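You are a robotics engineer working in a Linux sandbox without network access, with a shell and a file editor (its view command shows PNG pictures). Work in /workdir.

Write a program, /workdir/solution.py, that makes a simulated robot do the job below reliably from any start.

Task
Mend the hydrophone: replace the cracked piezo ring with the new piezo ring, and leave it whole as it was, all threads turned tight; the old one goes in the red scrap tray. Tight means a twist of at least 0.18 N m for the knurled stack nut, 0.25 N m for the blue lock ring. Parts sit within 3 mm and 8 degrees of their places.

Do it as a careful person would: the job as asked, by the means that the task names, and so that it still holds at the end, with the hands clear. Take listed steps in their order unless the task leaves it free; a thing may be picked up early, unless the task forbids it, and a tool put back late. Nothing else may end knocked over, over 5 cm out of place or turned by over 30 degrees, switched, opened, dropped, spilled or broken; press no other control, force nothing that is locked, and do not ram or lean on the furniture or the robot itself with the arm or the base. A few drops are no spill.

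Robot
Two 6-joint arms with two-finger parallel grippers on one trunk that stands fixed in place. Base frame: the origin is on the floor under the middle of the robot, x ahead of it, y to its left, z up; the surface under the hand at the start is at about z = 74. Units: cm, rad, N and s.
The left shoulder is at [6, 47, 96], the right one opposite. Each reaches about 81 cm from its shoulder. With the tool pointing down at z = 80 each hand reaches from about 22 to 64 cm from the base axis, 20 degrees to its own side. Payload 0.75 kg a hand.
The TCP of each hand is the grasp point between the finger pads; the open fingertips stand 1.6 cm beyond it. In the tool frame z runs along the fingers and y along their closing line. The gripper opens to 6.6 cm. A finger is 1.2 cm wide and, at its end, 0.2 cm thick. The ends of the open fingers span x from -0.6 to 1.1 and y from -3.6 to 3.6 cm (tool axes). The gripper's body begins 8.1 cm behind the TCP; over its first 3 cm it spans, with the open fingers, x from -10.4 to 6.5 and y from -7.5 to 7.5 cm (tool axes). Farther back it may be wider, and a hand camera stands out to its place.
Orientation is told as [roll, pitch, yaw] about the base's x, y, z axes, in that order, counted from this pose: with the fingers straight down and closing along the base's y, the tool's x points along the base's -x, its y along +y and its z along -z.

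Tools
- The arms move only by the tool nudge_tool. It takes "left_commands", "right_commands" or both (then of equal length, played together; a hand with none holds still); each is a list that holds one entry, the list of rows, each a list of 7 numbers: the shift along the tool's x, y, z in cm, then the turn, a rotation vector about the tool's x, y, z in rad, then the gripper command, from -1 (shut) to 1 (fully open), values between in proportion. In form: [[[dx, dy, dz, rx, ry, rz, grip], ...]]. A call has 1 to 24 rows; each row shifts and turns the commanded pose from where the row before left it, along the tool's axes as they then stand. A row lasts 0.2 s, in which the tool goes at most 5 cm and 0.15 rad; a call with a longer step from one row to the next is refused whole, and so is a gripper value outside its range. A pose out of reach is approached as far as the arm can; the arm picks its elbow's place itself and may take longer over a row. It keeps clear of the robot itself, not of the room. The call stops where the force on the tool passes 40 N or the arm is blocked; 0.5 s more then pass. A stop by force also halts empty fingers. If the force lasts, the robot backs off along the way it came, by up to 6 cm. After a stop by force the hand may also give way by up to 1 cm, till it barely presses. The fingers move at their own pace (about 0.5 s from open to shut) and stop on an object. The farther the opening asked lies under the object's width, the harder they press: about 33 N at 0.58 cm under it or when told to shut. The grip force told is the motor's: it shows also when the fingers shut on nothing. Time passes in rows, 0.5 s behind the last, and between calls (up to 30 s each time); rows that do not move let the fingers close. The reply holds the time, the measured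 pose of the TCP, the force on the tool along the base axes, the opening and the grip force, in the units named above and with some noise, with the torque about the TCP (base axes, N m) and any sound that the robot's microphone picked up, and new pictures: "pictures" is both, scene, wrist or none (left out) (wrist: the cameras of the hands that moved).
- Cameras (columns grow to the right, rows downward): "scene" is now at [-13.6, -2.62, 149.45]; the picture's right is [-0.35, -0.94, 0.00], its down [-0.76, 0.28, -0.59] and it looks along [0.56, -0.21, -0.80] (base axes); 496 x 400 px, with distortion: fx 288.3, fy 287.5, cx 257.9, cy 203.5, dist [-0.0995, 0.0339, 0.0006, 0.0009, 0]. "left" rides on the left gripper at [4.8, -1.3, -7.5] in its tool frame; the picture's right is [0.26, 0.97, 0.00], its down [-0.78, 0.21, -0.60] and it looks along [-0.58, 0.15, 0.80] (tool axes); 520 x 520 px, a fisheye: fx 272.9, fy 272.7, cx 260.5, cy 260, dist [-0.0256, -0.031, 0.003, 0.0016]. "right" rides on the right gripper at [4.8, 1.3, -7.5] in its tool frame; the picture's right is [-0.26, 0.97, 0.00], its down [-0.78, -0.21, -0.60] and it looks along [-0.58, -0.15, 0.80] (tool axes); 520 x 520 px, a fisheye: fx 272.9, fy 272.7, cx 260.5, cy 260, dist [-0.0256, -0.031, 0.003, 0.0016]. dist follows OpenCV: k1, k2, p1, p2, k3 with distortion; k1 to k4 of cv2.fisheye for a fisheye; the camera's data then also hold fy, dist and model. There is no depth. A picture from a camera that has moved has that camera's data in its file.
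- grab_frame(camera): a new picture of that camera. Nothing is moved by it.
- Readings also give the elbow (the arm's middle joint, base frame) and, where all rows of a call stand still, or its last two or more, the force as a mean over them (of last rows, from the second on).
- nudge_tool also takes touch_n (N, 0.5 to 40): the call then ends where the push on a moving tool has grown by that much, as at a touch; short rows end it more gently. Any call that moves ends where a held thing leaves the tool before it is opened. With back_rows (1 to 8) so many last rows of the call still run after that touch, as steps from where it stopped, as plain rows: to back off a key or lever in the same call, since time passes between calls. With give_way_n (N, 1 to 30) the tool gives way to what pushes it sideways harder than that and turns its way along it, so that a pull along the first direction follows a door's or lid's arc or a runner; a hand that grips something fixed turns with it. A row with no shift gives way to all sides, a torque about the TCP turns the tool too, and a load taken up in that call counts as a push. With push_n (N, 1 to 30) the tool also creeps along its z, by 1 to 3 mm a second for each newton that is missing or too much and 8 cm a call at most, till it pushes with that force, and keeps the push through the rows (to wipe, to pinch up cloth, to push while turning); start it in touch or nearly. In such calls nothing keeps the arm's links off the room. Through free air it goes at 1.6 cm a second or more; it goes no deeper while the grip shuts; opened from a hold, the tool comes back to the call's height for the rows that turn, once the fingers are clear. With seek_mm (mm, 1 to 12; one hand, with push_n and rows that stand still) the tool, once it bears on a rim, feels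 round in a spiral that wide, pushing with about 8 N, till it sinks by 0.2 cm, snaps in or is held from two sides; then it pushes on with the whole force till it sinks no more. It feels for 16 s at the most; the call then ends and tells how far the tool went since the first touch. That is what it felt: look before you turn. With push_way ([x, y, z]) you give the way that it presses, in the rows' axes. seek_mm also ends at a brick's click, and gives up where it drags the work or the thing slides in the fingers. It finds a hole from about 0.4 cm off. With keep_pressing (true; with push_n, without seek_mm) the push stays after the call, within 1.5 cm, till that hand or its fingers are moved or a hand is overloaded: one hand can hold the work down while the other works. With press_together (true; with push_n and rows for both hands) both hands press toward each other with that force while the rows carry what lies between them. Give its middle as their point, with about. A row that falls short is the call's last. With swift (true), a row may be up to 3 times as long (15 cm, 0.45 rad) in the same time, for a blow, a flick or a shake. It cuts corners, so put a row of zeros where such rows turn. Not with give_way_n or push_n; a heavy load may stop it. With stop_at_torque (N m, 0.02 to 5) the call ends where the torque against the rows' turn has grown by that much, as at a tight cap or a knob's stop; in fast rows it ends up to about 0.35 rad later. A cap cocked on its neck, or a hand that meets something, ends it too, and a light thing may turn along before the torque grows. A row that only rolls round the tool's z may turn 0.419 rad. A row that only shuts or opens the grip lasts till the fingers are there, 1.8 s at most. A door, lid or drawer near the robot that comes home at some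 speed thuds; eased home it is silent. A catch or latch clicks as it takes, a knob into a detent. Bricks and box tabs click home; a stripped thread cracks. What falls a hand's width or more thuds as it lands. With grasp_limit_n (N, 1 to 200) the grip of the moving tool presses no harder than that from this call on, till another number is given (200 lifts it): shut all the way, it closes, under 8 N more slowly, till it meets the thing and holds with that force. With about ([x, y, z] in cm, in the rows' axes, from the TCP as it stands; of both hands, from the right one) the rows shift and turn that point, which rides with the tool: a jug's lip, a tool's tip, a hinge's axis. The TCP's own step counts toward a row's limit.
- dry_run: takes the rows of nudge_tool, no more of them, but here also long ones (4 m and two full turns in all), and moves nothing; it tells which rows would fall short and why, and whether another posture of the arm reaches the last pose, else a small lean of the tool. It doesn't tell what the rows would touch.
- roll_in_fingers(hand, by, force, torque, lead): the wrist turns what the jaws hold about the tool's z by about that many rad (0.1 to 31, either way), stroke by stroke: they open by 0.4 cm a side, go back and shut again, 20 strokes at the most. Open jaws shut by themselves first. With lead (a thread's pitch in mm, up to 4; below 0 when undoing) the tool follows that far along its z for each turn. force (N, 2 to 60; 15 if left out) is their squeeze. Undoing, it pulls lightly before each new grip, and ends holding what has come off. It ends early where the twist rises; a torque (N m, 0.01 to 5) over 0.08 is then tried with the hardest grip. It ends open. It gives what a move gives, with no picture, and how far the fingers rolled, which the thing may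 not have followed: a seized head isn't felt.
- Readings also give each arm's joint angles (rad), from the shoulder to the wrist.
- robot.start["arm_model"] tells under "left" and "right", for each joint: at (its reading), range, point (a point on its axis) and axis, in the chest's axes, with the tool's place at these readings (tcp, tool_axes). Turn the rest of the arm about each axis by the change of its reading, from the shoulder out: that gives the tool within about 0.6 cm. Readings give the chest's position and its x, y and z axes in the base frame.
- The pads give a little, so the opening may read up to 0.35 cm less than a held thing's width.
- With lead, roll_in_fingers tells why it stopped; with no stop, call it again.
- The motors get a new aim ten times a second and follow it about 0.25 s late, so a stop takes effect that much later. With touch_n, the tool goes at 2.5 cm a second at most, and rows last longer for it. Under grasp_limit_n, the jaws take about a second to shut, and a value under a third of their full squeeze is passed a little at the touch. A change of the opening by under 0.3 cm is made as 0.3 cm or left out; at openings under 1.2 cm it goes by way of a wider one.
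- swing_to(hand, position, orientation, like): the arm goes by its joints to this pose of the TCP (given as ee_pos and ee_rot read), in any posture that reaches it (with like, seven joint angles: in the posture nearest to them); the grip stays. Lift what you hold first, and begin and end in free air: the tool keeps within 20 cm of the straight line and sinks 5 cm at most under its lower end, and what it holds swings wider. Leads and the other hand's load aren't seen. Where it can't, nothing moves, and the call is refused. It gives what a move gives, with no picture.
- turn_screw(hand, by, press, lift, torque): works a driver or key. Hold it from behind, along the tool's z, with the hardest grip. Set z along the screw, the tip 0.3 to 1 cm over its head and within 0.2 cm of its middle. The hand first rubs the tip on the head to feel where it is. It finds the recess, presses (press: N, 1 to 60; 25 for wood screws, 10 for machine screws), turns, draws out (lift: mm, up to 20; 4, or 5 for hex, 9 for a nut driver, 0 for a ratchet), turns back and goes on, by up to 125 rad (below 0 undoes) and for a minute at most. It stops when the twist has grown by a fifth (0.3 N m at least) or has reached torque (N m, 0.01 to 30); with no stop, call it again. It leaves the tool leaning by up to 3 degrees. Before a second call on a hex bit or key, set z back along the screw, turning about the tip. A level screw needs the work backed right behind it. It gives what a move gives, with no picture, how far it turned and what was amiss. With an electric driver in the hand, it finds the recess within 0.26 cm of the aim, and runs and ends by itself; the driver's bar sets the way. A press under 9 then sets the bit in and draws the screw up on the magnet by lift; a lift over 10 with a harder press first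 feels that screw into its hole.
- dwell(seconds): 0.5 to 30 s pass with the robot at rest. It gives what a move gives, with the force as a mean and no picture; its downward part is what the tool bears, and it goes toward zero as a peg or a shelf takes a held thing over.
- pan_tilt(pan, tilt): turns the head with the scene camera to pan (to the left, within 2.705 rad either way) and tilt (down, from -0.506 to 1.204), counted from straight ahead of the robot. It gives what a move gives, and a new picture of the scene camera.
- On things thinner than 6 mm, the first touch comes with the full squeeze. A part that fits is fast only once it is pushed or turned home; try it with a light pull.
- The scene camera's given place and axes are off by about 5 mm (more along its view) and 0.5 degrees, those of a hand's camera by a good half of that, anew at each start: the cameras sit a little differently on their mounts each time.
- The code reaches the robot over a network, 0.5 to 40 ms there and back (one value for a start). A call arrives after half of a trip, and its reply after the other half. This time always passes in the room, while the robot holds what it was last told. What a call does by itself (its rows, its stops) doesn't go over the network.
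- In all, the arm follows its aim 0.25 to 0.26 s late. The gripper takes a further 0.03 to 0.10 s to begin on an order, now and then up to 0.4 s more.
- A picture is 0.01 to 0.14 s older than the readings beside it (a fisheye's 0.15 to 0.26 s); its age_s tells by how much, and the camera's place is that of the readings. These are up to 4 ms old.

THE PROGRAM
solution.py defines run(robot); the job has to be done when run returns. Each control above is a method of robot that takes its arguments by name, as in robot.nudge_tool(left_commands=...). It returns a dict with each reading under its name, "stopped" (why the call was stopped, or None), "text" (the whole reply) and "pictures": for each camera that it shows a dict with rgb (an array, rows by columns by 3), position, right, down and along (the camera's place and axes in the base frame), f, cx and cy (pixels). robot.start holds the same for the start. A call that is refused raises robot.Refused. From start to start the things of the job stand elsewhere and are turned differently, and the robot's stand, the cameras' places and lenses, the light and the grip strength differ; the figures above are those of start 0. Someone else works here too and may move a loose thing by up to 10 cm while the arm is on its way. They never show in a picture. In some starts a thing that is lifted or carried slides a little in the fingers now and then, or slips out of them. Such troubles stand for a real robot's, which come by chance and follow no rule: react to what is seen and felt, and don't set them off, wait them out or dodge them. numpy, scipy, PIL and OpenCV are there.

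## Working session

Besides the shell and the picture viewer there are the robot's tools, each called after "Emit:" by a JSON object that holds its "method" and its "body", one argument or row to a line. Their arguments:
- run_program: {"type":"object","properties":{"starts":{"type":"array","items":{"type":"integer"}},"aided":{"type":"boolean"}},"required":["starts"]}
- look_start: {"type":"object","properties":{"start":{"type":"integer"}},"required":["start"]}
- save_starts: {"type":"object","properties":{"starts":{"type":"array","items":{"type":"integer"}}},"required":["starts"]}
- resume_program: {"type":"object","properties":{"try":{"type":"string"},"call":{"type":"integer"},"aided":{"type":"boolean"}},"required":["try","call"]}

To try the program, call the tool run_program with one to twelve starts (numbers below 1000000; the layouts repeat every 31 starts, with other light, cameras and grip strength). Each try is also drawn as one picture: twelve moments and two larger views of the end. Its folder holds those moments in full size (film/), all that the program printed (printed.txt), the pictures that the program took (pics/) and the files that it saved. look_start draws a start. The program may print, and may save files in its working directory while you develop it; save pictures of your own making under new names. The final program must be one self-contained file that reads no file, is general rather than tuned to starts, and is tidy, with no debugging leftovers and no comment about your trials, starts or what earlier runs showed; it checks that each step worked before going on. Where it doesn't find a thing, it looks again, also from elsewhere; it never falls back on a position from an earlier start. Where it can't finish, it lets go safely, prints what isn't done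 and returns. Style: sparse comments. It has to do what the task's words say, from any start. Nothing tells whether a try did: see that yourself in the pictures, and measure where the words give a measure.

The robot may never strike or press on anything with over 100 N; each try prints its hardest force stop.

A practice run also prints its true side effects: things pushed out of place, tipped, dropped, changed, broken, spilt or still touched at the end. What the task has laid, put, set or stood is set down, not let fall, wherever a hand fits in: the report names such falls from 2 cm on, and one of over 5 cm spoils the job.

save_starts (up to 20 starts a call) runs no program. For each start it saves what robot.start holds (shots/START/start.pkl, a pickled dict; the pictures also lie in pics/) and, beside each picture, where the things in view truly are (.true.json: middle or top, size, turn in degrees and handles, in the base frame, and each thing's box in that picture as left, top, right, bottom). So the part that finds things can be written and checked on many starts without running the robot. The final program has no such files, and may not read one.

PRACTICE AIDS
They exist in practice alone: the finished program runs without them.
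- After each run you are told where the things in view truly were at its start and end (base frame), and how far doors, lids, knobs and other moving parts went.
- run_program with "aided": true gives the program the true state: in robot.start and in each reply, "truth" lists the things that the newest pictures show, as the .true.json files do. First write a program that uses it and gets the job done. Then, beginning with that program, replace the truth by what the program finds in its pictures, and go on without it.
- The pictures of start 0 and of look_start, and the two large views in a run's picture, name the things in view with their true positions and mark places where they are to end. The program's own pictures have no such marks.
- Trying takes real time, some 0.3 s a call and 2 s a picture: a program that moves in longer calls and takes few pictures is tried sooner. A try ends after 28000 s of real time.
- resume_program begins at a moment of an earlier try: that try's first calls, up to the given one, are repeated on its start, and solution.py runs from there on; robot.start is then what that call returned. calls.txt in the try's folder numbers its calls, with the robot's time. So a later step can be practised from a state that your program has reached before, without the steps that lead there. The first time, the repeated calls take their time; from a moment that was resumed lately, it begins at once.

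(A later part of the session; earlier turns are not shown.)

```bash
cd /workdir; cat src/k_job* src/l_job*
```

```text
GLAND_WIDTHS = (0.98, 1.7)
BODY_WIDTHS = (4.6, 5.5)


class Handling(Bench):
    """Moving the whole hydrophone and loose parts."""

    def __init__(self, robot):
        super().__init__(robot)
        self.plan = self.origin = self.first_gland = self.held = None

    def take_body(self, arm, R):
        """Take the hydrophone by its lock ring or its bare body; gives the way from its foot to the fingertips."""
        whole = self.stack and self.stack[-1].shape is CAGE
        level, widths = (RING_THREAD.level, RING_THREAD.widths) if whole else (3.5, BODY_WIDTHS)
        arm.opening = OPENING
        self.go(arm, self.foot + (WHOLE.top + 3.5) * UP, R)
        self.see_hydrophone(arm.look())
        p = self.foot + level * UP + 0.3 * R[:, 2] * [1, 1, 0]
        arm.settle(p + 8.5 * UP, R, 0.4)
        arm.shift(p + 1.5 * UP, R, 2.)
        arm.settle(p, R, 0.3, tries=3)
        if not arm.grip(200, *widths):
            raise Trouble('the hydrophone could not be gripped')
        return p - self.foot

    def let_body_go(self, arm, hold):
        self.foot = at(arm.p - hold, TABLE)
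        arm.relax()
        arm.open()
        self.rise(arm)

    def drag(self, arm, route):
        blocks = surroundings(self.mat, max(p[0] for p in route) + 5)
        points = [at(p, TABLE + RING_THREAD.level) for p in route]
        choices = [tool(arm.facing(route[1]) + swing, lean) for lean in LEANS for swing in rad([0, 20, -20, 40, -40])]
        R = next((R for R in choices if clearance(*hand_balls(points, R, OPENING), blocks).min() > 0.5
                  and all(arm.reaches(p, R, CRUISE + 1.5) for p in points)), None)
        if R is None:
            raise Trouble('the hydrophone is out of reach')
        hold = self.take_body(arm, R)
        way = arm.line(route[1] + hold, R, 0.6)
        arm.follow(way + arm.line(route[2] + hold, R, 0.6, way[-1]))
        self.let_body_go(arm, hold)

    def swivel(self, by):
        arm, yaw = self.worker, self.worker.facing(self.foot) - by / 2
        hold = self.take_body(arm, tool(yaw))
        arm.follow(arm.orbit(self.foot + hold, yaw, by, 0.13))
        self.let_body_go(arm, hold)

    def choose_station(self):
        while True:
            self.plan = make_plan(self.arms, self.mat, self.foot, self.tray, self.new.foot)
            self.worker, self.holder, self.way = self.plan.worker, self.plan.holder, self.plan.heading
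            if self.plan.mover.sights:
                break
            self.calibrate_from_above(self.plan.mover, FIRST_LOOKS)
        self.origin = self.foot if self.origin is None else self.origin
        for part, spot in zip([*self.stack[::-1], self.new], self.plan.spots):
            part.spot = spot

    def align(self, gland, shift, turn):
        """Slide and turn the hydrophone till it stands as planned, within this shift and turn."""
        station, wanted = self.plan.station, self.plan.heading + np.pi
        for _ in range(4):
            if gap(self.foot, station) > shift:
                self.drag(self.worker, np.linspace(self.foot, station, 3))
            elif gland is not None and abs(wrap(wanted - gland)) > turn:
                self.swivel(wrap(wanted - gland))
            else:
                break
            gland, shift = self.see_gland(), max(shift, 1.7)
        if gland is None or abs(wrap(wanted - gland)) > turn + 0.06 or gap(self.foot, station) > shift + 0.3:
            raise Trouble('the hydrophone does not stand as planned')
        self.gland, self.way = gland, wrap(gland + np.pi)

    def bring_to_station(self):
        """Slide the hydrophone to where both hands reach it, with its cable gland toward the holder."""
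        arm = self.worker
        if gap(self.foot, self.plan.station) > 0.7:
            self.drag(self.plan.mover, self.plan.route)
        looks = ROUND_LOOKS if arm.sights else FIRST_LOOKS[1:] + ROUND_LOOKS
        gland = find_gland(self.calibrate_from_above(arm, looks), self.foot)
        self.first_gland = gland if self.first_gland is None else self.first_gland
        self.align(gland, 1.3, 0.09)
        self.calibrate_holder()

    def stage(self, part, room):
        """Bring a part over if the working hand could not get it while the other one holds the hydrophone."""
        holder = hand_blocks(*hold_pose(self.foot, self.way), HOLD_OPENING)
        blocks = self.blocks(part.foot[0] + 3, part) + holder
        if best_pose(self.worker, part.foot + part.grip, 0., blocks, part.opening)[0] < room:
            self.carry(part)

    def put_back(self):
        """Return the hydrophone to where it stood."""
        if abs(wrap(self.first_gland - self.gland)) > 0.25:
            self.swivel(wrap(self.first_gland - self.gland))
            self.gland = self.first_gland
        route = drag_route(self.plan.mover, self.foot, self.origin, [tray_block(self.tray)], 0.3)
        if route and gap(self.foot, self.origin) > 2:
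            self.drag(self.plan.mover, route)

    def in_the_way(self, part):
        """True if a part lies where the hydrophone or the holding hand belongs."""
        station = self.plan.station
        if gap(self.foot, station) > 2.2 and gap(part.foot, station) < 4.2 + part.radius:
            return True
        return clearance(*hand_balls(*hold_pose(self.foot, self.way), HOLD_OPENING), [part.block()]) < 1

    def hold(self):
        """Pinch the cable gland, so that the body can neither turn nor lift."""
        if self.holder.width < GLAND_WIDTHS[0]:
            self.unhold()
        for _ in range(4):
            if self.holding:
                return
            for part in self.lying[:]:
                if self.in_the_way(part):
                    self.carry(part)
            self.align(self.see_gland(), 2.2, 0.25)
            self.pinch()
        if not self.holding:
            raise Trouble('the cable gland could not be gripped')

    def pinch(self):
        arm, foot = self.holder, self.foot + self.parallax
        p, R = hold_pose(foot, self.way)
        arm.opening = HOLD_OPENING
        self.go(arm, p - 4.5 * R[:, 2], R)
        for slack in (0.3, 0.35, 0.5):
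            arm.settle(p - 2 * R[:, 2], R, 0.2)
            arm.settle(p, R, 0.25, tries=3)
            if norm(arm.p - p) < slack:
                self.holding = arm.grip(200, *GLAND_WIDTHS)
                break
        arm.least_width = -1.
        arm.relax()
        if not self.holding:
            arm.open(HOLD_OPENING)
            arm.shift(p - 4.5 * R[:, 2], R)

    def grasp(self, arm, part, R):
        """Shut the fingers on a part that has just been seen."""
        p = part.foot + part.grip + 0.4 * R[:, 2] * [1, 1, 0]
        within = np.array([0.22, 0.22, 0.1 + 0.1 * min(part.height, 2)])
        for slack in (1, 1.3, 1.8):
            if slack > 1 or arm.p[2] > part.foot[2] + part.height:
                arm.settle(at(p, part.foot[2] + part.height + 0.6), R, 0.35, 2.5, tries=3)
            arm.settle(p, R, within, tries=3)
            if norm((arm.p - p) / within) < slack:
                break
        else:
            raise Trouble(f'the fingers do not come to rest at the {part.name}')
        if not arm.grip(part.force, part.width - 0.3, part.width + 0.3):
            arm.open(part.opening)
            return False
        part.hang, self.held = (part.foot - arm.p) @ arm.R * [1, 0, 1], (arm, part)
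        return True

    def let_go(self):
        arm, part = self.held
        arm.open(part.opening)
        self.held = None

    def pick(self, arm, part, R):
        """Take a lying part; false if it was not where it was thought to be."""
        arm.opening = part.opening
        for side in (2.2, 1.):
            self.go(arm, part.foot + (part.height + 3.5) * UP, R)
            view = arm.look()
            fit = locate(view, part.shape, part.foot, side, 0.8)
            if not fit:
                self.seek(part, part.foot)
                return False
            off, part.foot = norm(fit.foot - part.foot), standing(view, part.shape, fit, TABLE, 0.3)
            if off < 1.2:
                break
        self.notice_moved(view, part.foot)
        room = clearance(*hand_balls(part.foot + part.grip, R, part.opening), self.things(part))
        if room < -0.3 or not self.grasp(arm, part, R):
            return False
        self.lying.remove(part)
        return True

    def bring(self, foot, R):
        """Take the held part over everything else to where its foot is at this point."""
        arm, part = self.held
        self.go(arm, foot - R @ part.hang, R, CRUISE - 0.5 - part.hang @ R[2], 0.6 if part.height > 2 else 1.)

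    def lay(self, spot, R):
        arm, part = self.held
        p = spot - R @ part.hang
        self.bring(spot + (1.5 + part.skirt) * UP, R)
        arm.settle(p + (1.5 + part.skirt) * UP, R, 0.5)
        arm.shift(p - 0.3 * UP, R, 0.6)
        part.foot = at(arm.p + arm.R @ part.hang, spot[2])
        self.let_go()
        self.lying.append(part)

    def free_spot(self, part, room=1.3):
        """The part's own spot, or the nearest place that will do if something has got there."""
        blocks = self.blocks(but=part) + [tray_block(self.tray)] + hand_blocks(*hold_pose(self.foot, self.way), 1.2)
        blocks += [post(self.plan.station, 4.2, TABLE + 1)]
        places = part.spot + np.array([(x, y, 0) for x in range(-30, 31, 2) for y in range(-30, 31, 2)])
        places = places[over_mat(self.mat, places, 2) & (clearance(places[:, None], part.radius, blocks) > room)
                        & (norm((places - self.worker.kin.shoulder)[:, :2], axis=1) < 56.5)]
        for place in sorted(places, key=lambda place: gap(place, part.spot)):
            if best_pose(self.worker, place + part.grip, 0., blocks, part.opening)[0] > 0.3:
                return place
        raise Trouble(f'there is no room for the {part.name}')

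    def passage(self, part, *points):
        """An arm and its orientations to take a part between points, or (None, None)."""
        arms = [self.worker] if self.holding else [self.worker, self.holder]
        blocks = self.blocks(max(p[0] + (8 if p[2] > TABLE else 3) for p in points), part)
        return best_poses(arms, [p + part.grip for p in points], blocks, part.opening)

    def relay(self, part, spot):
        """A free place from which the other arm can take the part on."""
        places = np.array([at((x, y), TABLE) for x in np.arange(26, 52, 3.) for y in np.arange(-18, 19, 3.)])
        blocks = self.blocks(but=part) + [tray_block(self.tray)]
        places = places[over_mat(self.mat, places, 4) & (clearance(places[:, None], 3, blocks) > 1.5)]
        for place in sorted(places, key=lambda p: max(gap(p, arm.kin.shoulder) for arm in self.arms))[:40]:
            if self.passage(part, part.foot, place)[0] and self.passage(part, place, spot)[0]:
                return place
        raise Trouble(f'the {part.name} cannot be handed over')

    def make_room(self, part):
        """Take away the tall thing that keeps the hands from a part."""
        for other in sorted(self.lying, key=lambda other: gap(other.foot, part.foot)):
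            if other.height > part.height + 2 and gap(other.foot, part.foot) < gap(self.foot, part.foot):
                self.carry(other, self.free_spot(other, 3.5))
                return
        if gap(self.foot, part.foot) > 12:
            raise Trouble(f'the {part.name} is out of reach')
        goals = self.foot + 4 * np.array([heading(bearing(self.foot - part.foot) + a) for a in np.linspace(-1, 1, 9)])
        blocks = [tray_block(self.tray)] + [other.block() for other in self.lying]
        self.drag(self.worker, np.linspace(self.foot, goals[np.argmax(clearance(goals[:, None], 4.2, blocks))], 3))

    def carry(self, part, spot=None):
        """Take a lying part to a spot, or else to a free one, by whichever arms get there."""
        for _ in range(8):
            goal = end = self.free_spot(part) if spot is None else spot
            arm, poses = self.passage(part, part.foot, goal)
            if not arm and self.holding:
                self.unhold()
                continue
            if not arm and not self.passage(part, part.foot)[0]:
                self.make_room(part)
                continue
            if not arm:
                goal = self.relay(part, end)
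                arm, poses = self.passage(part, part.foot, goal)
            if self.pick(arm, part, poses[0]):
                self.lay(goal, poses[1])
                if goal is end:
                    return
        raise Trouble(f'the {part.name} could not be moved')

    def park(self, part):
        """Lay down the part that the upright working hand holds."""
        for _ in range(3):
            spot = self.free_spot(part)
            R = best_pose(self.worker, spot + part.grip, 0., self.blocks(), part.opening)[1]
            if not self.lying:
                break
            self.bring(at(spot, CRUISE - 0.5), R)
            if not self.notice_moved(self.worker.look(), self.worker.p + R @ (part.hang + part.height / 2 * DOWN[2])):
                break
        self.lay(spot, R)

    def fetch(self, part):
        """Take a lying part in the upright working hand."""
        for _ in range(5):
            if not self.holding:
                self.stage(part, 0.1)
            self.hold()
            R = best_pose(self.worker, part.foot + part.grip, 0., self.blocks(but=part), part.opening)[1]
            if R is None:
                self.carry(part)
            elif self.pick(self.worker, part, R):
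                return
        raise Trouble(f'the {part.name} could not be picked up')


class Turning(Handling):
    """Working the threads of the nut and the lock ring."""

    def __init__(self, robot):
        super().__init__(robot)
        self.idle_twists = [0.15]

    @property
    def square(self):
        """The yaw at which the working hand is clear of the holding one at any height."""
        ahead = self.worker.facing(self.foot)
        return ahead + wrap(self.way + np.pi - ahead)

    @property
    def yaw(self):
        ahead = self.worker.facing(self.foot)
        return ahead + wrap(bearing(-self.worker.R[:, 0]) - ahead)

    def window(self, thread):
        middle, half = (self.square, 0.55) if thread is RING_THREAD else (self.worker.facing(self.foot), 2.5)
        return middle - half, middle + half

    def turn(self, part, way, **options):
        """Follow a way whose last stretch turns the part; true if it is stopped."""
        reply = self.worker.follow(way, may_stop='stop_at_torque' in options, **options)
        if self.holder.width < GLAND_WIDTHS[0]:
            raise Trouble('the cable gland slipped out of the holding hand')
        if not part.thread.widths[0] < self.worker.width < part.thread.widths[1]:
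            raise Trouble(f'the {part.name} slipped while it was turned')
        return bool(reply['stopped'])

    def stroke(self, part, first, last, step, **options):
        """Take hold of a threaded part with the hand at one yaw and turn it to another; true if it is stopped."""
        arm, thread, yaw = self.worker, part.thread, self.yaw
        p = self.foot + (thread.level + thread.pitch * np.clip(part.undone, 0, thread.turns)) * UP
        arm.opening, arm.least_width = min(OPENING, thread.widths[1] + 1.2), -1.
        if arm.p[2] > p[2] + 1:
            arm.settle(p + (2 if thread is RING_THREAD else 1.2) * UP, tool(yaw), 0.3, 2.)
            arm.settle(p, tool(yaw), 0.3, tries=3)
        starting = last < first and part.undone > thread.turns - 0.6
        back = arm.orbit(p, yaw, first - yaw, 0.42)
        forth = arm.orbit(p - 0.4 * starting * UP, first, last - first, step, thread.pitch * (last - first) / TURN,
                          back[-1])
        if thread is RING_THREAD and not options and norm(arm.p - p) < 0.45:
            stopped = self.turn(part, [*back, back[-1], 0., *forth], swift=True, grasp_limit_n=200)
        else:
            arm.follow(back, swift=True)
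            arm.settle(p, tool(first), np.array([0.25, 0.25, 0.25 if part.undone > 2 else 0.17]), tries=3)
            if not arm.grip(200, *thread.widths):
                raise Trouble(f'the {part.name} could not be gripped to turn it')
            stopped = self.turn(part, forth, swift=step > 0.14, **options)
        part.undone += (self.yaw - first) / TURN
        return stopped

    def unscrew(self, part, turns):
        first, last = self.window(part.thread)
        count = int(np.ceil(turns * TURN / (last - first)))
        for _ in range(count):
            self.stroke(part, last - turns * TURN / count, last, 0.13 if part.undone < 0.1 else 0.38)

    def twist(self, part):
        """Turn the gripped part on by little steps; true if it takes its twist on top of the wrist's friction."""
        arm, twists = self.worker, []
        p, yaw = arm.p, self.yaw
        for by in 0.03 * np.arange(1, 15):
            self.turn(part, arm.line(p, tool(yaw - by), 1.))
            twists = [*twists[-1:], arm.twist - np.median(self.idle_twists)]
            if len(twists) > 1 and min(twists) > part.thread.twist + 0.1 or by > 0.15 and max(twists) < 0.07:
                break
        part.undone += (self.yaw - yaw) / TURN
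        return np.mean(twists) > part.thread.twist + 0.03

    def tighten(self, part):
        """Run the thread down till it is tight. One that is tight far too soon, or never, is askew."""
        last, first = self.window(part.thread)
        stops = 0
        while part.undone > -1.5 and stops < 4:
            near = part.undone < (first - last) / TURN + 0.2
            if not self.stroke(part, first, last, 0.13 if near else 0.33, stop_at_torque=0.1):
                self.idle_twists.append(self.worker.twist)
            elif not self.twist(part):
                stops += 1
            elif part.undone > 1.3:
                break
            else:
                part.undone = 0.
                self.worker.open(min(OPENING, part.thread.widths[1] + 1.2))
                return
        part.undone, part.askew = 0., True
        raise Trouble(f'the {part.name} does not get tight where it should')
```

```bash
cd /workdir; cat src/m_job* src/n_main*; cat dev/mk.sh dev/mm.sh dev/sum.sh; cat dev/g4.py dev/g5.py
```

```text
AIM = np.array([0.12, 0.12, 0.3])


class Assembly(Turning):
    """Taking the hydrophone apart and putting it together again."""

    def see_top(self, part):
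        """Look at the hydrophone from above; true if the part sits on top of it."""
        arm, level = self.worker, TABLE + part.seat
        arm.opening = max(arm.opening, part.opening)
        for height, turn in ((2.5, 0), (4, 0.5), (3, -0.5)):
            p = self.foot + (max(STUD_TOP, part.seat + part.height) + height) * UP
            self.go(arm, p, tool(self.square + turn))
            view = arm.look()
            fit = locate(view, part.shape, at(self.foot, level), 1.5 if turn else 1., 0.8 if part.thread else 0.4)
            if fit and -0.45 < fit.foot[2] - level < (1.1 if part.undone or part.askew else 0.5):
                part.foot = standing(view, part.shape, fit, level, 0.45)
                self.foot = at(part.foot, TABLE)
                return True
        return False

    def comes_up(self, pull):
        """Pull on what is gripped, by aiming that far above it; true if it gives."""
        arm, p = self.worker, self.worker.p
        reply = arm.shift(p + pull * UP, step=0.4)
        if arm.p[2] - p[2] > 0.45 * pull or reply.get('heard') == 'pop':
            return True
        arm.relax()
        return False

    def lift_clear(self, part):
        arm, top = self.worker, TABLE + (CAP_TOP if part.shape is CAGE else STUD_TOP)
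        level = max(top + 1 + part.skirt + part.hang[2], arm.p[2] + 0.5)
        arm.shift(at(self.foot, level) - arm.R @ part.hang * [1, 1, 0], step=0.8)

    def take_off(self, part):
        if part not in self.stack:
            return
        self.hold()
        arm = self.worker
        if not self.see_top(part):
            raise Trouble(f'the {part.name} is not in sight')
        if part.thread:
            self.unscrew(part, max(0.7, part.thread.turns + 0.35 - part.undone))
        if part.thread is NUT_THREAD:
            part.hang, self.held = part.grip, (arm, part)
        else:
            if part.thread:
                arm.open()
                arm.shift(self.foot + (WHOLE.top - 1) * UP, tool(self.square))
            if not self.grasp(arm, part, tool(self.square)):
                raise Trouble(f'the {part.name} could not be gripped')
        if not any(map(self.comes_up, (2., 2.7, 3.3) if part.shape is CAP else (1.3,))):
            raise Trouble(f'the {part.name} does not come off')
        self.stack.remove(part)
        part.askew = False
        self.lift_clear(part)
        self.park(part)

    def find_cracked(self):
        """The cracked ring is the darker of the two, seen from the side by both hands."""
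        arm, rings, contrast = self.worker, (self.stack[0], self.stack[2]), 0.
        self.hold()
        if not self.see_top(self.stack[-1]):
            raise Trouble('the stack is not in sight')
        self.go(arm, self.foot + (STUD_TOP + 2.5) * UP - 3.5 * heading(self.square), tool(self.square))
        for view, foot in ((arm.look(), self.foot), (self.holder.look(), self.foot + self.parallax)):
            side = foot + 1.42 * np.array([heading(bearing(view.p - foot) + a) for a in np.linspace(-0.8, 0.8, 17)])
            X = np.array([side + (ring.seat + 0.6) * UP for ring in rings])
            seen = view.sees(X).all(0)
            if seen.sum() > 5:
                lower, upper = np.median(view.sample(view.image, view.project(X[:, seen])).mean(-1), 1)
                contrast += np.log((lower + 5) / (upper + 5))
        if abs(contrast) < 0.15:
            raise Trouble('the two piezo rings look alike')
        return rings[int(contrast > 0)]

    def line_up(self, part):
        """See the held part beside the hydrophone's top; gives that top and the pose that sets the part upright."""
        arm, tall = self.worker, part.height > 2
        shape, seat = (self.stack[-1].shape, self.stack[-1].seat) if tall else (flange(self.stack), 0.)
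        level = max(STUD_TOP, seat + shape.top)
        inward = np.sign(self.square - arm.facing(self.foot))
        for turn in np.arange(0.45 * tall, 1.5, 0.3):
            yaw = self.window(part.thread)[1] if part.thread is NUT_THREAD else self.square + inward * turn
            beside = self.foot + (level + 1.8 + part.skirt) * UP + (part.radius + 1.8) * heading(yaw)
            if arm.reaches(at(beside, CRUISE) + part.grip, tool(yaw)):
                break
        self.bring(beside, tool(yaw))
        view, axis = arm.look(), UP
        foot = arm.p + arm.R @ part.hang
        held = locate(view, part.shape, foot, 0.6, 0.4, 0.12)
        base = locate(view, shape, self.foot + seat * UP, 0.8, 0.3)
        if held:
            lean = held.axis - UP
            axis = unit(UP + lean * max(0, 1 - 0.1 / (part.height * norm(lean) + 1e-6)))
            foot = standing(view, part.shape, held, foot[2], 0.35) + part.height * (UP - axis)
            part.hang = (foot - arm.p) @ arm.R
        if base:
            self.foot = at(standing(view, shape, base, TABLE + seat), TABLE)
        return self.foot + level * UP, upright(axis).T @ arm.R

    def wiggle(self, p, R, radius):
        """Bear down at p while spiralling outward, so that a hole that was just missed is found."""
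        arm, p = self.worker, p - 0.2 * UP
        way = arm.line(p, R, 0.3)
        for r in radius * np.sqrt(np.linspace(0, 1, int(300 * radius ** 2))[1:]):
            way += arm.line(p + r * heading(r * TURN / 0.11), R, 1., way[-1])
        arm.follow(arm.pressing(way, 3.5))

    def lower(self, part, top, R):
        """Let the held part down from the hydrophone's top; gives how far above its seat it ends."""
        arm, stride = self.worker, 0.7
        seated = at(top, TABLE + part.seat) - R @ part.hang
        above = top[2] + part.skirt - TABLE - part.seat
        arm.settle(seated + (above + 0.5) * UP, R, AIM, tries=3)
        while above > 0.3:
            aim = max(above - stride, -0.5)
            arm.shift(seated + aim * UP, R, 0.4)
            above, stride = arm.p[2] - seated[2], 1.3
            if above > max(aim + 0.45, 0.3):
                self.wiggle(seated + above * UP, R, 0.3)
                if arm.p[2] - seated[2] > above - 0.25:
                    break
                seated, above = at(arm.p, seated[2]), arm.p[2] - seated[2]
        return arm.p[2] - seated[2]

    def press_home(self):
        """Push what is gripped down firmly; true if it then stands a light pull."""
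        arm = self.worker
        for force in (27, 33):
            p, R = arm.p, arm.R
            for depth in np.arange(1.6, 5, 0.6):
                if arm.shift(p - depth * UP, R, 0.5, may_stop=True)['stopped'] or arm.push > force:
                    break
            arm.shift(arm.p, R, 1.)
            if not self.comes_up(0.5):
                return True
        return False

    def start_nut(self, part, top, R):
        """Find the stud with the nut and give it its first stroke; true if it then stands a pull."""
        arm = self.worker
        last, first = self.window(part.thread)
        p = top - R @ part.hang
        arm.settle(p + 0.5 * UP, R, 0.75 * AIM)
        self.wiggle(p - 0.1 * UP, R, 0.27)
        way = arm.orbit(at((p + arm.p) / 2, arm.p[2] - 0.15), first, last - first, 0.25, -0.08)
        self.turn(part, arm.pressing(way, 2), swift=True, stop_at_torque=0.15)
        part.undone += (self.yaw - first) / TURN
        return not self.comes_up(1.1)

    def set_on(self, part):
        """Fetch a part and seat it, or start it on its thread."""
        self.fetch(part)
        for _ in range(4):
            top, R = self.line_up(part)
            part.undone = part.thread.turns if part.thread else 0.
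            if part.thread is NUT_THREAD:
                seated = self.start_nut(part, top, R)
            elif part.shape is CAP:
                seated = self.lower(part, top, R) < 1 and self.press_home()
            else:
                seated = self.lower(part, top, R) < 0.45
            if seated:
                self.stack.append(part)
                self.let_go()
                return
            self.lift_clear(part)
        raise Trouble(f'the {part.name} does not go on')

    def put_on(self, part):
        if part.askew:
            self.take_off(part)
        if part not in self.stack:
            self.set_on(part)
        else:
            self.hold()
            if not self.see_top(part):
                self.lose(part, self.foot)
                raise Trouble(f'the {part.name} has fallen off')
        if part.thread:
            self.tighten(part)
        if not self.see_top(part):
            raise Trouble(f'the {part.name} does not sit in its place')

    def lose(self, part, place):
        if part in self.stack:
            self.stack.remove(part)
        part.foot, part.lost, part.askew = None, place, False
        self.lying.append(part)

    def tray_spot(self, part):
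        """The middle of the tray's floor, or the nearest point in the tray that a hand gets to."""
        shifts = [np.array([x, y, z]) for z in (0, 0.6, 1.2) for x in (0, -1.5, 1.5, -3, 3) for y in (0, -1.5, 1.5)]
        for shift in sorted(shifts, key=lambda shift: norm(shift * [1, 1, 4])):
            spot = self.tray.middle + TRAY_FLOOR * UP + rotation(self.tray.angle * UP) @ shift
            if self.passage(part, spot)[0]:
                return spot
        raise Trouble('the scrap tray is out of reach')

    def scrap(self, part):
        self.see_tray()
        part.opening = part.width + 1.2
        self.carry(part, self.tray_spot(part))
        part.foot[2] = TABLE + TRAY_FLOOR
        view = self.look_at(part.foot)
        tray, fit = find_tray(view, self.mat) or self.tray, locate(view, part.shape, part.foot, 2., 0.8)
        if not fit or clearance(at(fit.foot, TABLE)[None], 0, [tray_block(tray)]) > 0:
            raise Trouble(f'the {part.name} does not lie in the tray')


class Job(Assembly):
    """The steps in their order, each tried again if it fails."""

    def __init__(self, robot):
        super().__init__(robot)
        self.parts, self.cracked = self.stack[:], None
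        self.undone = ['the new piezo ring is not fitted', 'the hydrophone is not closed and tight',
                       'the cracked ring is not in the scrap tray']

    def set_up(self):
        self.unhold()
        self.lying, self.gland = [], None
        self.find_all()
        self.choose_station()
        self.bring_to_station()
        self.stage(self.new, 1.2)
        self.hold()

    def free_hands(self):
        """Lay down what is carried and lift the hands clear; gives a part that has slipped out, and where."""
        arm, part = self.held or (None, None)
        place = arm and arm.p
        if part and part not in self.stack and arm.width > part.width - 0.6:
            if gap(arm.p, self.foot) < 1.5 and not self.comes_up(1.3):
                self.stack.append(part)
                part.askew = not part.thread
            else:
                arm.shift(arm.p + max(0.5, CRUISE - arm.p[2] - part.hang @ arm.R[2]) * UP, step=1.)
                self.park(part) if arm is self.worker else self.lay(part.foot, arm.R)
            part = None
        self.held = None
        for arm in self.arms:
            if not (self.holding and arm is self.holder):
                arm.relax()
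                arm.open(min(OPENING, max(arm.opening, arm.width + 1.7)))
                self.rise(arm)
        return part, place

    def recover(self, trouble):
        """Empty the hands, let the hydrophone stand up straight, and find what has been dropped."""
        part, place = self.free_hands()
        if not isinstance(trouble, Dropped):
            self.unhold()
        if part and gap(place, self.foot) < 2 and part.seat:
            part.askew = True
            if not self.see_top(part):
                self.lose(part, place)
            elif part not in self.stack:
                self.stack.append(part)
        elif part:
            self.lose(part, place)
        for part in self.lying:
            if part.foot is None:
                self.seek(part, part.lost)

    def attempt(self, step, *arguments):
        last = None
        for _ in range(6):
            try:
                if last:
                    print(f'Trying again: {last}.')
                    self.recover(last)
                return step(*arguments)
            except Trouble as trouble:
                last = trouble
        raise last

    def open_up(self):
        for part in self.parts[:-3:-1]:
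            self.attempt(self.take_off, part)
        self.cracked = self.attempt(self.find_cracked)
        self.new.seat = self.cracked.seat
        for part in self.stack[self.stack.index(self.cracked):][::-1]:
            self.attempt(self.take_off, part)

    def close_up(self):
        self.attempt(self.put_on, self.new)
        self.undone.pop(0)
        for part in self.parts[self.parts.index(self.cracked) + 1:]:
            self.attempt(self.put_on, part)
        self.undone.pop(0)

    def clear_away(self):
        self.attempt(self.unhold)
        try:
            self.attempt(self.scrap, self.cracked)
            self.undone.pop(0)
        finally:
            self.attempt(self.put_back)

    def withdraw(self):
        for step in (self.free_hands, self.unhold, *(partial(self.go_home, arm) for arm in self.arms)):
            try:
                step()
            except Trouble as trouble:
                print(f'While letting go: {trouble}.')


def run(robot):
    job = Job(robot)
    try:
        job.attempt(job.set_up)
        job.open_up()
        job.close_up()
        job.clear_away()
    except Exception as trouble:
        print(f'Stopped: {trouble}.')
    job.withdraw()
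    print('Not done: ' + '; '.join(job.undone) + '.' if job.undone else 'The hydrophone is mended.')
#!/bin/bash
cd /workdir; if [ -n "$1" ]; then cat src/*.py dev/wrap.py dev/$1.py > solution.py; else cat src/*.py > solution.py; fi; python -c "exec(open('/workdir/solution.py').read().replace(\"open('dbg.txt', 'w')\",'None'))" && wc -l solution.py
#!/bin/bash
# mm.sh from to [drops] [moves]
cd /workdir/dev; export OMP_NUM_THREADS=1 OPENBLAS_NUM_THREADS=1
(timeout 560 python mock.py "range($1,$2,2)" $3 $4 > /tmp/m1.txt & timeout 560 python mock.py "range($1+1,$2,2)" $3 $4 > /tmp/m2.txt; wait); cat /tmp/m1.txt /tmp/m2.txt | cut -c1-${W:-330}
#!/bin/bash
for d in /workdir/runs/$1*; do echo "#### $(basename $d)"; grep -h "^==\|PRINT\|!!\|WIGGLE\|TWIST\|cracked\|plan\|FAILED\|lowered\|Error\|UTC\| 2026$" $d/dbg.txt | grep -v "torque grew\|lined\|laid\|shift" | sed 's/ calls [0-9]*//; s/ body \[/ [/' | cut -c1-${2:-170}; done
KEY = {'new piezo ring': 'piezo ring', 'lower piezo ring': 'piezo', 'upper piezo ring': 'piezo', 'brass electrode': 'electr', 'green insulator': 'insul', 'stack nut': 'stack nut', 'black cap': 'phone cap', 'yellow cage': 'cage'}
def tru(j, *k): return tr(j.link.reply, *k)
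def near(j, part, a):
    return tr({'truth': [t for t in j.link.reply.get('truth', []) if gap(t.get('centre', (0, 0)), a.p) < 3 and KEY[part.name] in t['name'] and abs(t['centre'][2] - a.p[2] + part.grip[2] - part.height / 2) < 1 + part.skirt * 5]})
def body(j): return tru(j, 'hydrophone b')[5:]
hook(Assembly, 'line_up', lambda r, j, part, *a: dbg('   lined up', part.name, r[0], 'hang', part.hang, 'tilt', np.degrees(rotvec(r[1] @ j.worker.R.T)).round(1), near(j, part, j.worker)))
hook(Assembly, 'find_cracked', lambda r, j: dbg('   cracked', r.name, tru(j, 'cracked')))
def _shift(r, a, p, *k, **o):
    j = JOB[0]; h = j.held; dbg('     shift #%d' % a.link.robot.n, 'to', p, 'off', a.p - p, 'F', a.reading('wrist_force'), h and near(j, h[1], a), body(j)[-7:])
hook(Arm, 'shift', _shift)
hook(Assembly, 'wiggle', lambda r, j, p, *k: dbg('     WIGGLE #%d' % j.link.robot.n, 'off', j.worker.p - p, 'F', j.worker.reading('wrist_force'), near(j, j.held[1], j.worker), body(j)[-7:]))
hook(Assembly, 'comes_up', lambda r, j, pull: dbg('     comes_up', pull, r))
hook(Assembly, 'lower', lambda r, j, part, *k: dbg('   lowered', part.name, 'to %.2f' % r))
hook(Arm, 'settle', lambda r, a, p, *k, **o: dbg('     settle #%d' % a.link.robot.n, r, a.p - p, 'bias', a.bias))
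hook(Turning, 'turn', lambda r, j, part, way, **o: dbg('     turn #%d' % j.link.robot.n, 'u %.2f' % part.undone, 'yaw %.2f' % j.yaw, r, j.worker.p, 'Tz', j.worker.twist, 'Fz', j.worker.push, j.worker.width, tru(j, 'stack nut' if part.thread is NUT_THREAD else 'lock'), body(j)))
hook(Turning, 'twist', lambda r, j, part: dbg('   TWIST', part.name, r, 'u %.2f' % part.undone, 'idle %.2f' % np.median(j.idle_twists)))
def _lay(r, j, spot, R): dbg('   laid', j.lying[-1].name, j.lying[-1].foot)
hook(Handling, 'lay', _lay)
def name(j):
    j.cracked = j.attempt(j.find_cracked); j.new.seat = j.cracked.seat
def off(i): return lambda j: (j.cracked is None or i >= j.parts.index(j.cracked)) and j.attempt(j.take_off, j.parts[i])
def on(i): return lambda j: i >= j.parts.index(j.cracked) and j.attempt(j.put_on, j.new if j.parts[i] is j.cracked else j.parts[i])
TABLE_ = [('setup', lambda j: j.attempt(j.set_up)), ('off6', off(6)), ('off5', off(5)), ('name', name)]
TABLE_ += [('off%d' % i, off(i)) for i in range(4, -1, -1)] + [('on%d' % i, on(i)) for i in range(7)]
TABLE_ += [('unhold', lambda j: j.attempt(j.unhold)), ('scrap', lambda j: j.attempt(j.scrap, j.cracked)), ('back', lambda j: j.attempt(j.put_back)), ('home', Job.withdraw)]
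def run(robot):
    dbg(time.ctime()); steps(robot, TABLE_); dbg(time.ctime())
KEY = {'new piezo ring': 'piezo ring', 'lower piezo ring': 'piezo', 'upper piezo ring': 'piezo', 'brass electrode': 'electr', 'green insulator': 'insul', 'stack nut': 'stack nut', 'black cap': 'phone cap', 'yellow cage': 'cage'}
def tru(j, *k): return tr(j.link.reply, *k)
def near(j, part, a):
    return tr({'truth': [t for t in j.link.reply.get('truth', []) if gap(t.get('centre', (0, 0)), a.p) < 3 and KEY[part.name] in t['name'] and abs(t['centre'][2] - a.p[2] + part.grip[2] - part.height / 2) < 1 + part.skirt * 5]})
def body(j): return tru(j, 'hydrophone b')[5:]
hook(Assembly, 'line_up', lambda r, j, part, *a: dbg('   lined up', part.name, r[0], 'hang', part.hang, 'tilt', np.degrees(rotvec(r[1] @ j.worker.R.T)).round(1), near(j, part, j.worker)))
hook(Assembly, 'find_cracked', lambda r, j: dbg('   cracked', r.name, tru(j, 'cracked')))
def _shift(r, a, p, *k, **o):
    j = JOB[0]; h = j.held; dbg('     shift #%d' % a.link.robot.n, 'to', p, 'off', a.p - p, 'F', a.reading('wrist_force'), h and near(j, h[1], a), body(j)[-7:])
hook(Arm, 'shift', _shift)
hook(Assembly, 'wiggle', lambda r, j, p, *k: dbg('     WIGGLE #%d' % j.link.robot.n, 'off', j.worker.p - p, 'F', j.worker.reading('wrist_force'), near(j, j.held[1], j.worker), body(j)[-7:]))
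hook(Assembly, 'comes_up', lambda r, j, pull: dbg('     comes_up', pull, r))
hook(Assembly, 'lower', lambda r, j, part, *k: dbg('   lowered', part.name, 'to %.2f' % r))
hook(Arm, 'settle', lambda r, a, p, *k, **o: dbg('     settle #%d' % a.link.robot.n, r, a.p - p, 'bias', a.bias))
hook(Turning, 'turn', lambda r, j, part, way, **o: dbg('     turn #%d' % j.link.robot.n, 'u %.2f' % part.undone, 'yaw %.2f' % j.yaw, r, j.worker.p, 'Tz', j.worker.twist, 'Fz', j.worker.push, j.worker.width, tru(j, 'stack nut' if part.thread is NUT_THREAD else 'lock'), body(j)))
hook(Turning, 'twist', lambda r, j, part: dbg('   TWIST', part.name, r, 'u %.2f' % part.undone, 'idle %.2f' % np.median(j.idle_twists)))
def _lay(r, j, spot, R): dbg('   laid', j.lying[-1].name, j.lying[-1].foot)
hook(Handling, 'lay', _lay)
def name(j):
    j.cracked = j.attempt(j.find_cracked); j.new.seat = j.cracked.seat
def off(i): return lambda j: (j.cracked is None or i >= j.parts.index(j.cracked)) and j.attempt(j.take_off, j.parts[i])
def on(i): return lambda j: i >= j.parts.index(j.cracked) and j.attempt(j.put_on, j.new if j.parts[i] is j.cracked else j.parts[i])
TABLE_ = [('setup', lambda j: j.attempt(j.set_up)), ('off6', off(6)), ('off5', off(5)), ('name', name)]
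TABLE_ += [('off%d' % i, off(i)) for i in range(4, -1, -1)] + [('on%d' % i, on(i)) for i in range(7)]
TABLE_ += [('unhold', lambda j: j.attempt(j.unhold)), ('scrap', lambda j: j.attempt(j.scrap, j.cracked)), ('back', lambda j: j.attempt(j.put_back)), ('home', Job.withdraw)]
def run(robot):
    dbg(time.ctime()); steps(robot, TABLE_); dbg(time.ctime())
DROP = []
def drop_test(j):
    rng = np.random.default_rng(1); arm = j.worker; r = j.link.robot; plain = r._r.nudge_tool
    def nudge(**k):
        key = arm.side + '_commands'
        if DROP and k.get('swift') and key in k and len(k[key][0]) > 4:
            rows = k[key][0]; at_ = int(rng.integers(1, len(rows) - 1)); DROP.clear()
            for row in rows[at_:]: row[6] = 1.
            dbg('   DROPPING in row', at_, 'of', len(rows))
        return r.__getattr__('nudge_tool')(**k)
    r.nudge_tool = nudge
    parts = j.parts[-2:]
    for i in range(18):
        if not parts: break
        part = parts[i % len(parts)]
        j.attempt(j.fetch, part)
        here = part.foot.copy(); goal = j.free_spot(part)
        if gap(goal, here) < 6: goal = j.foot + 9 * unit(goal - j.foot)
        DROP.append(1); j.bring(at(goal, CRUISE - 0.5), tool(arm.facing(goal) + rng.uniform(-1, 1))); DROP.clear()
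        arm.opening = arm.told = OPENING; arm.open(); arm.look(); place = arm.p; j.held = None; j.lose(part, place)
        key = KEY[part.name]; t = [t for n, t in r.truth.items() if key in n][0]
        dbg('PRINT DROPPED', part.name, here, place, t['centre'], t['tilt'], tr({'truth': list(r.truth.values())}, 'lock'))
        j.look_at(at(t['centre'], TABLE)); t = [t for n, t in r.truth.items() if key in n][0]
        dbg('PRINT LIES', part.name, t)
        if t['tilt'] > 20 or t['centre'][2] > 79:
            for h, d in ((11, 0), (11, 4), (22, 0)): j.look_at(at(t['centre'], TABLE) + [0, d, 0], h)
            parts.remove(part); part.foot = at(t['centre'], TABLE); checkpoint(j, 'off5')
        else: j.seek(part, part.lost)
def is_start(robot, *ids):
    return any(norm(np.array(pickle.load(open('/workdir/shots/%d/start.pkl' % i, 'rb'))['left_ee_pos']) - robot.start['left_ee_pos']) < .02 and np.abs(pickle.load(open('/workdir/shots/%d/start.pkl' % i, 'rb'))['pictures']['scene']['rgb'].mean() - robot.start['pictures']['scene']['rgb'].mean()) < .5 for i in ids)
def run(robot):
    dbg(time.ctime()); steps(robot, TABLE_[:3] + [('drops', drop_test)] if is_start(robot, 43, 46) else TABLE_); dbg(time.ctime())
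```

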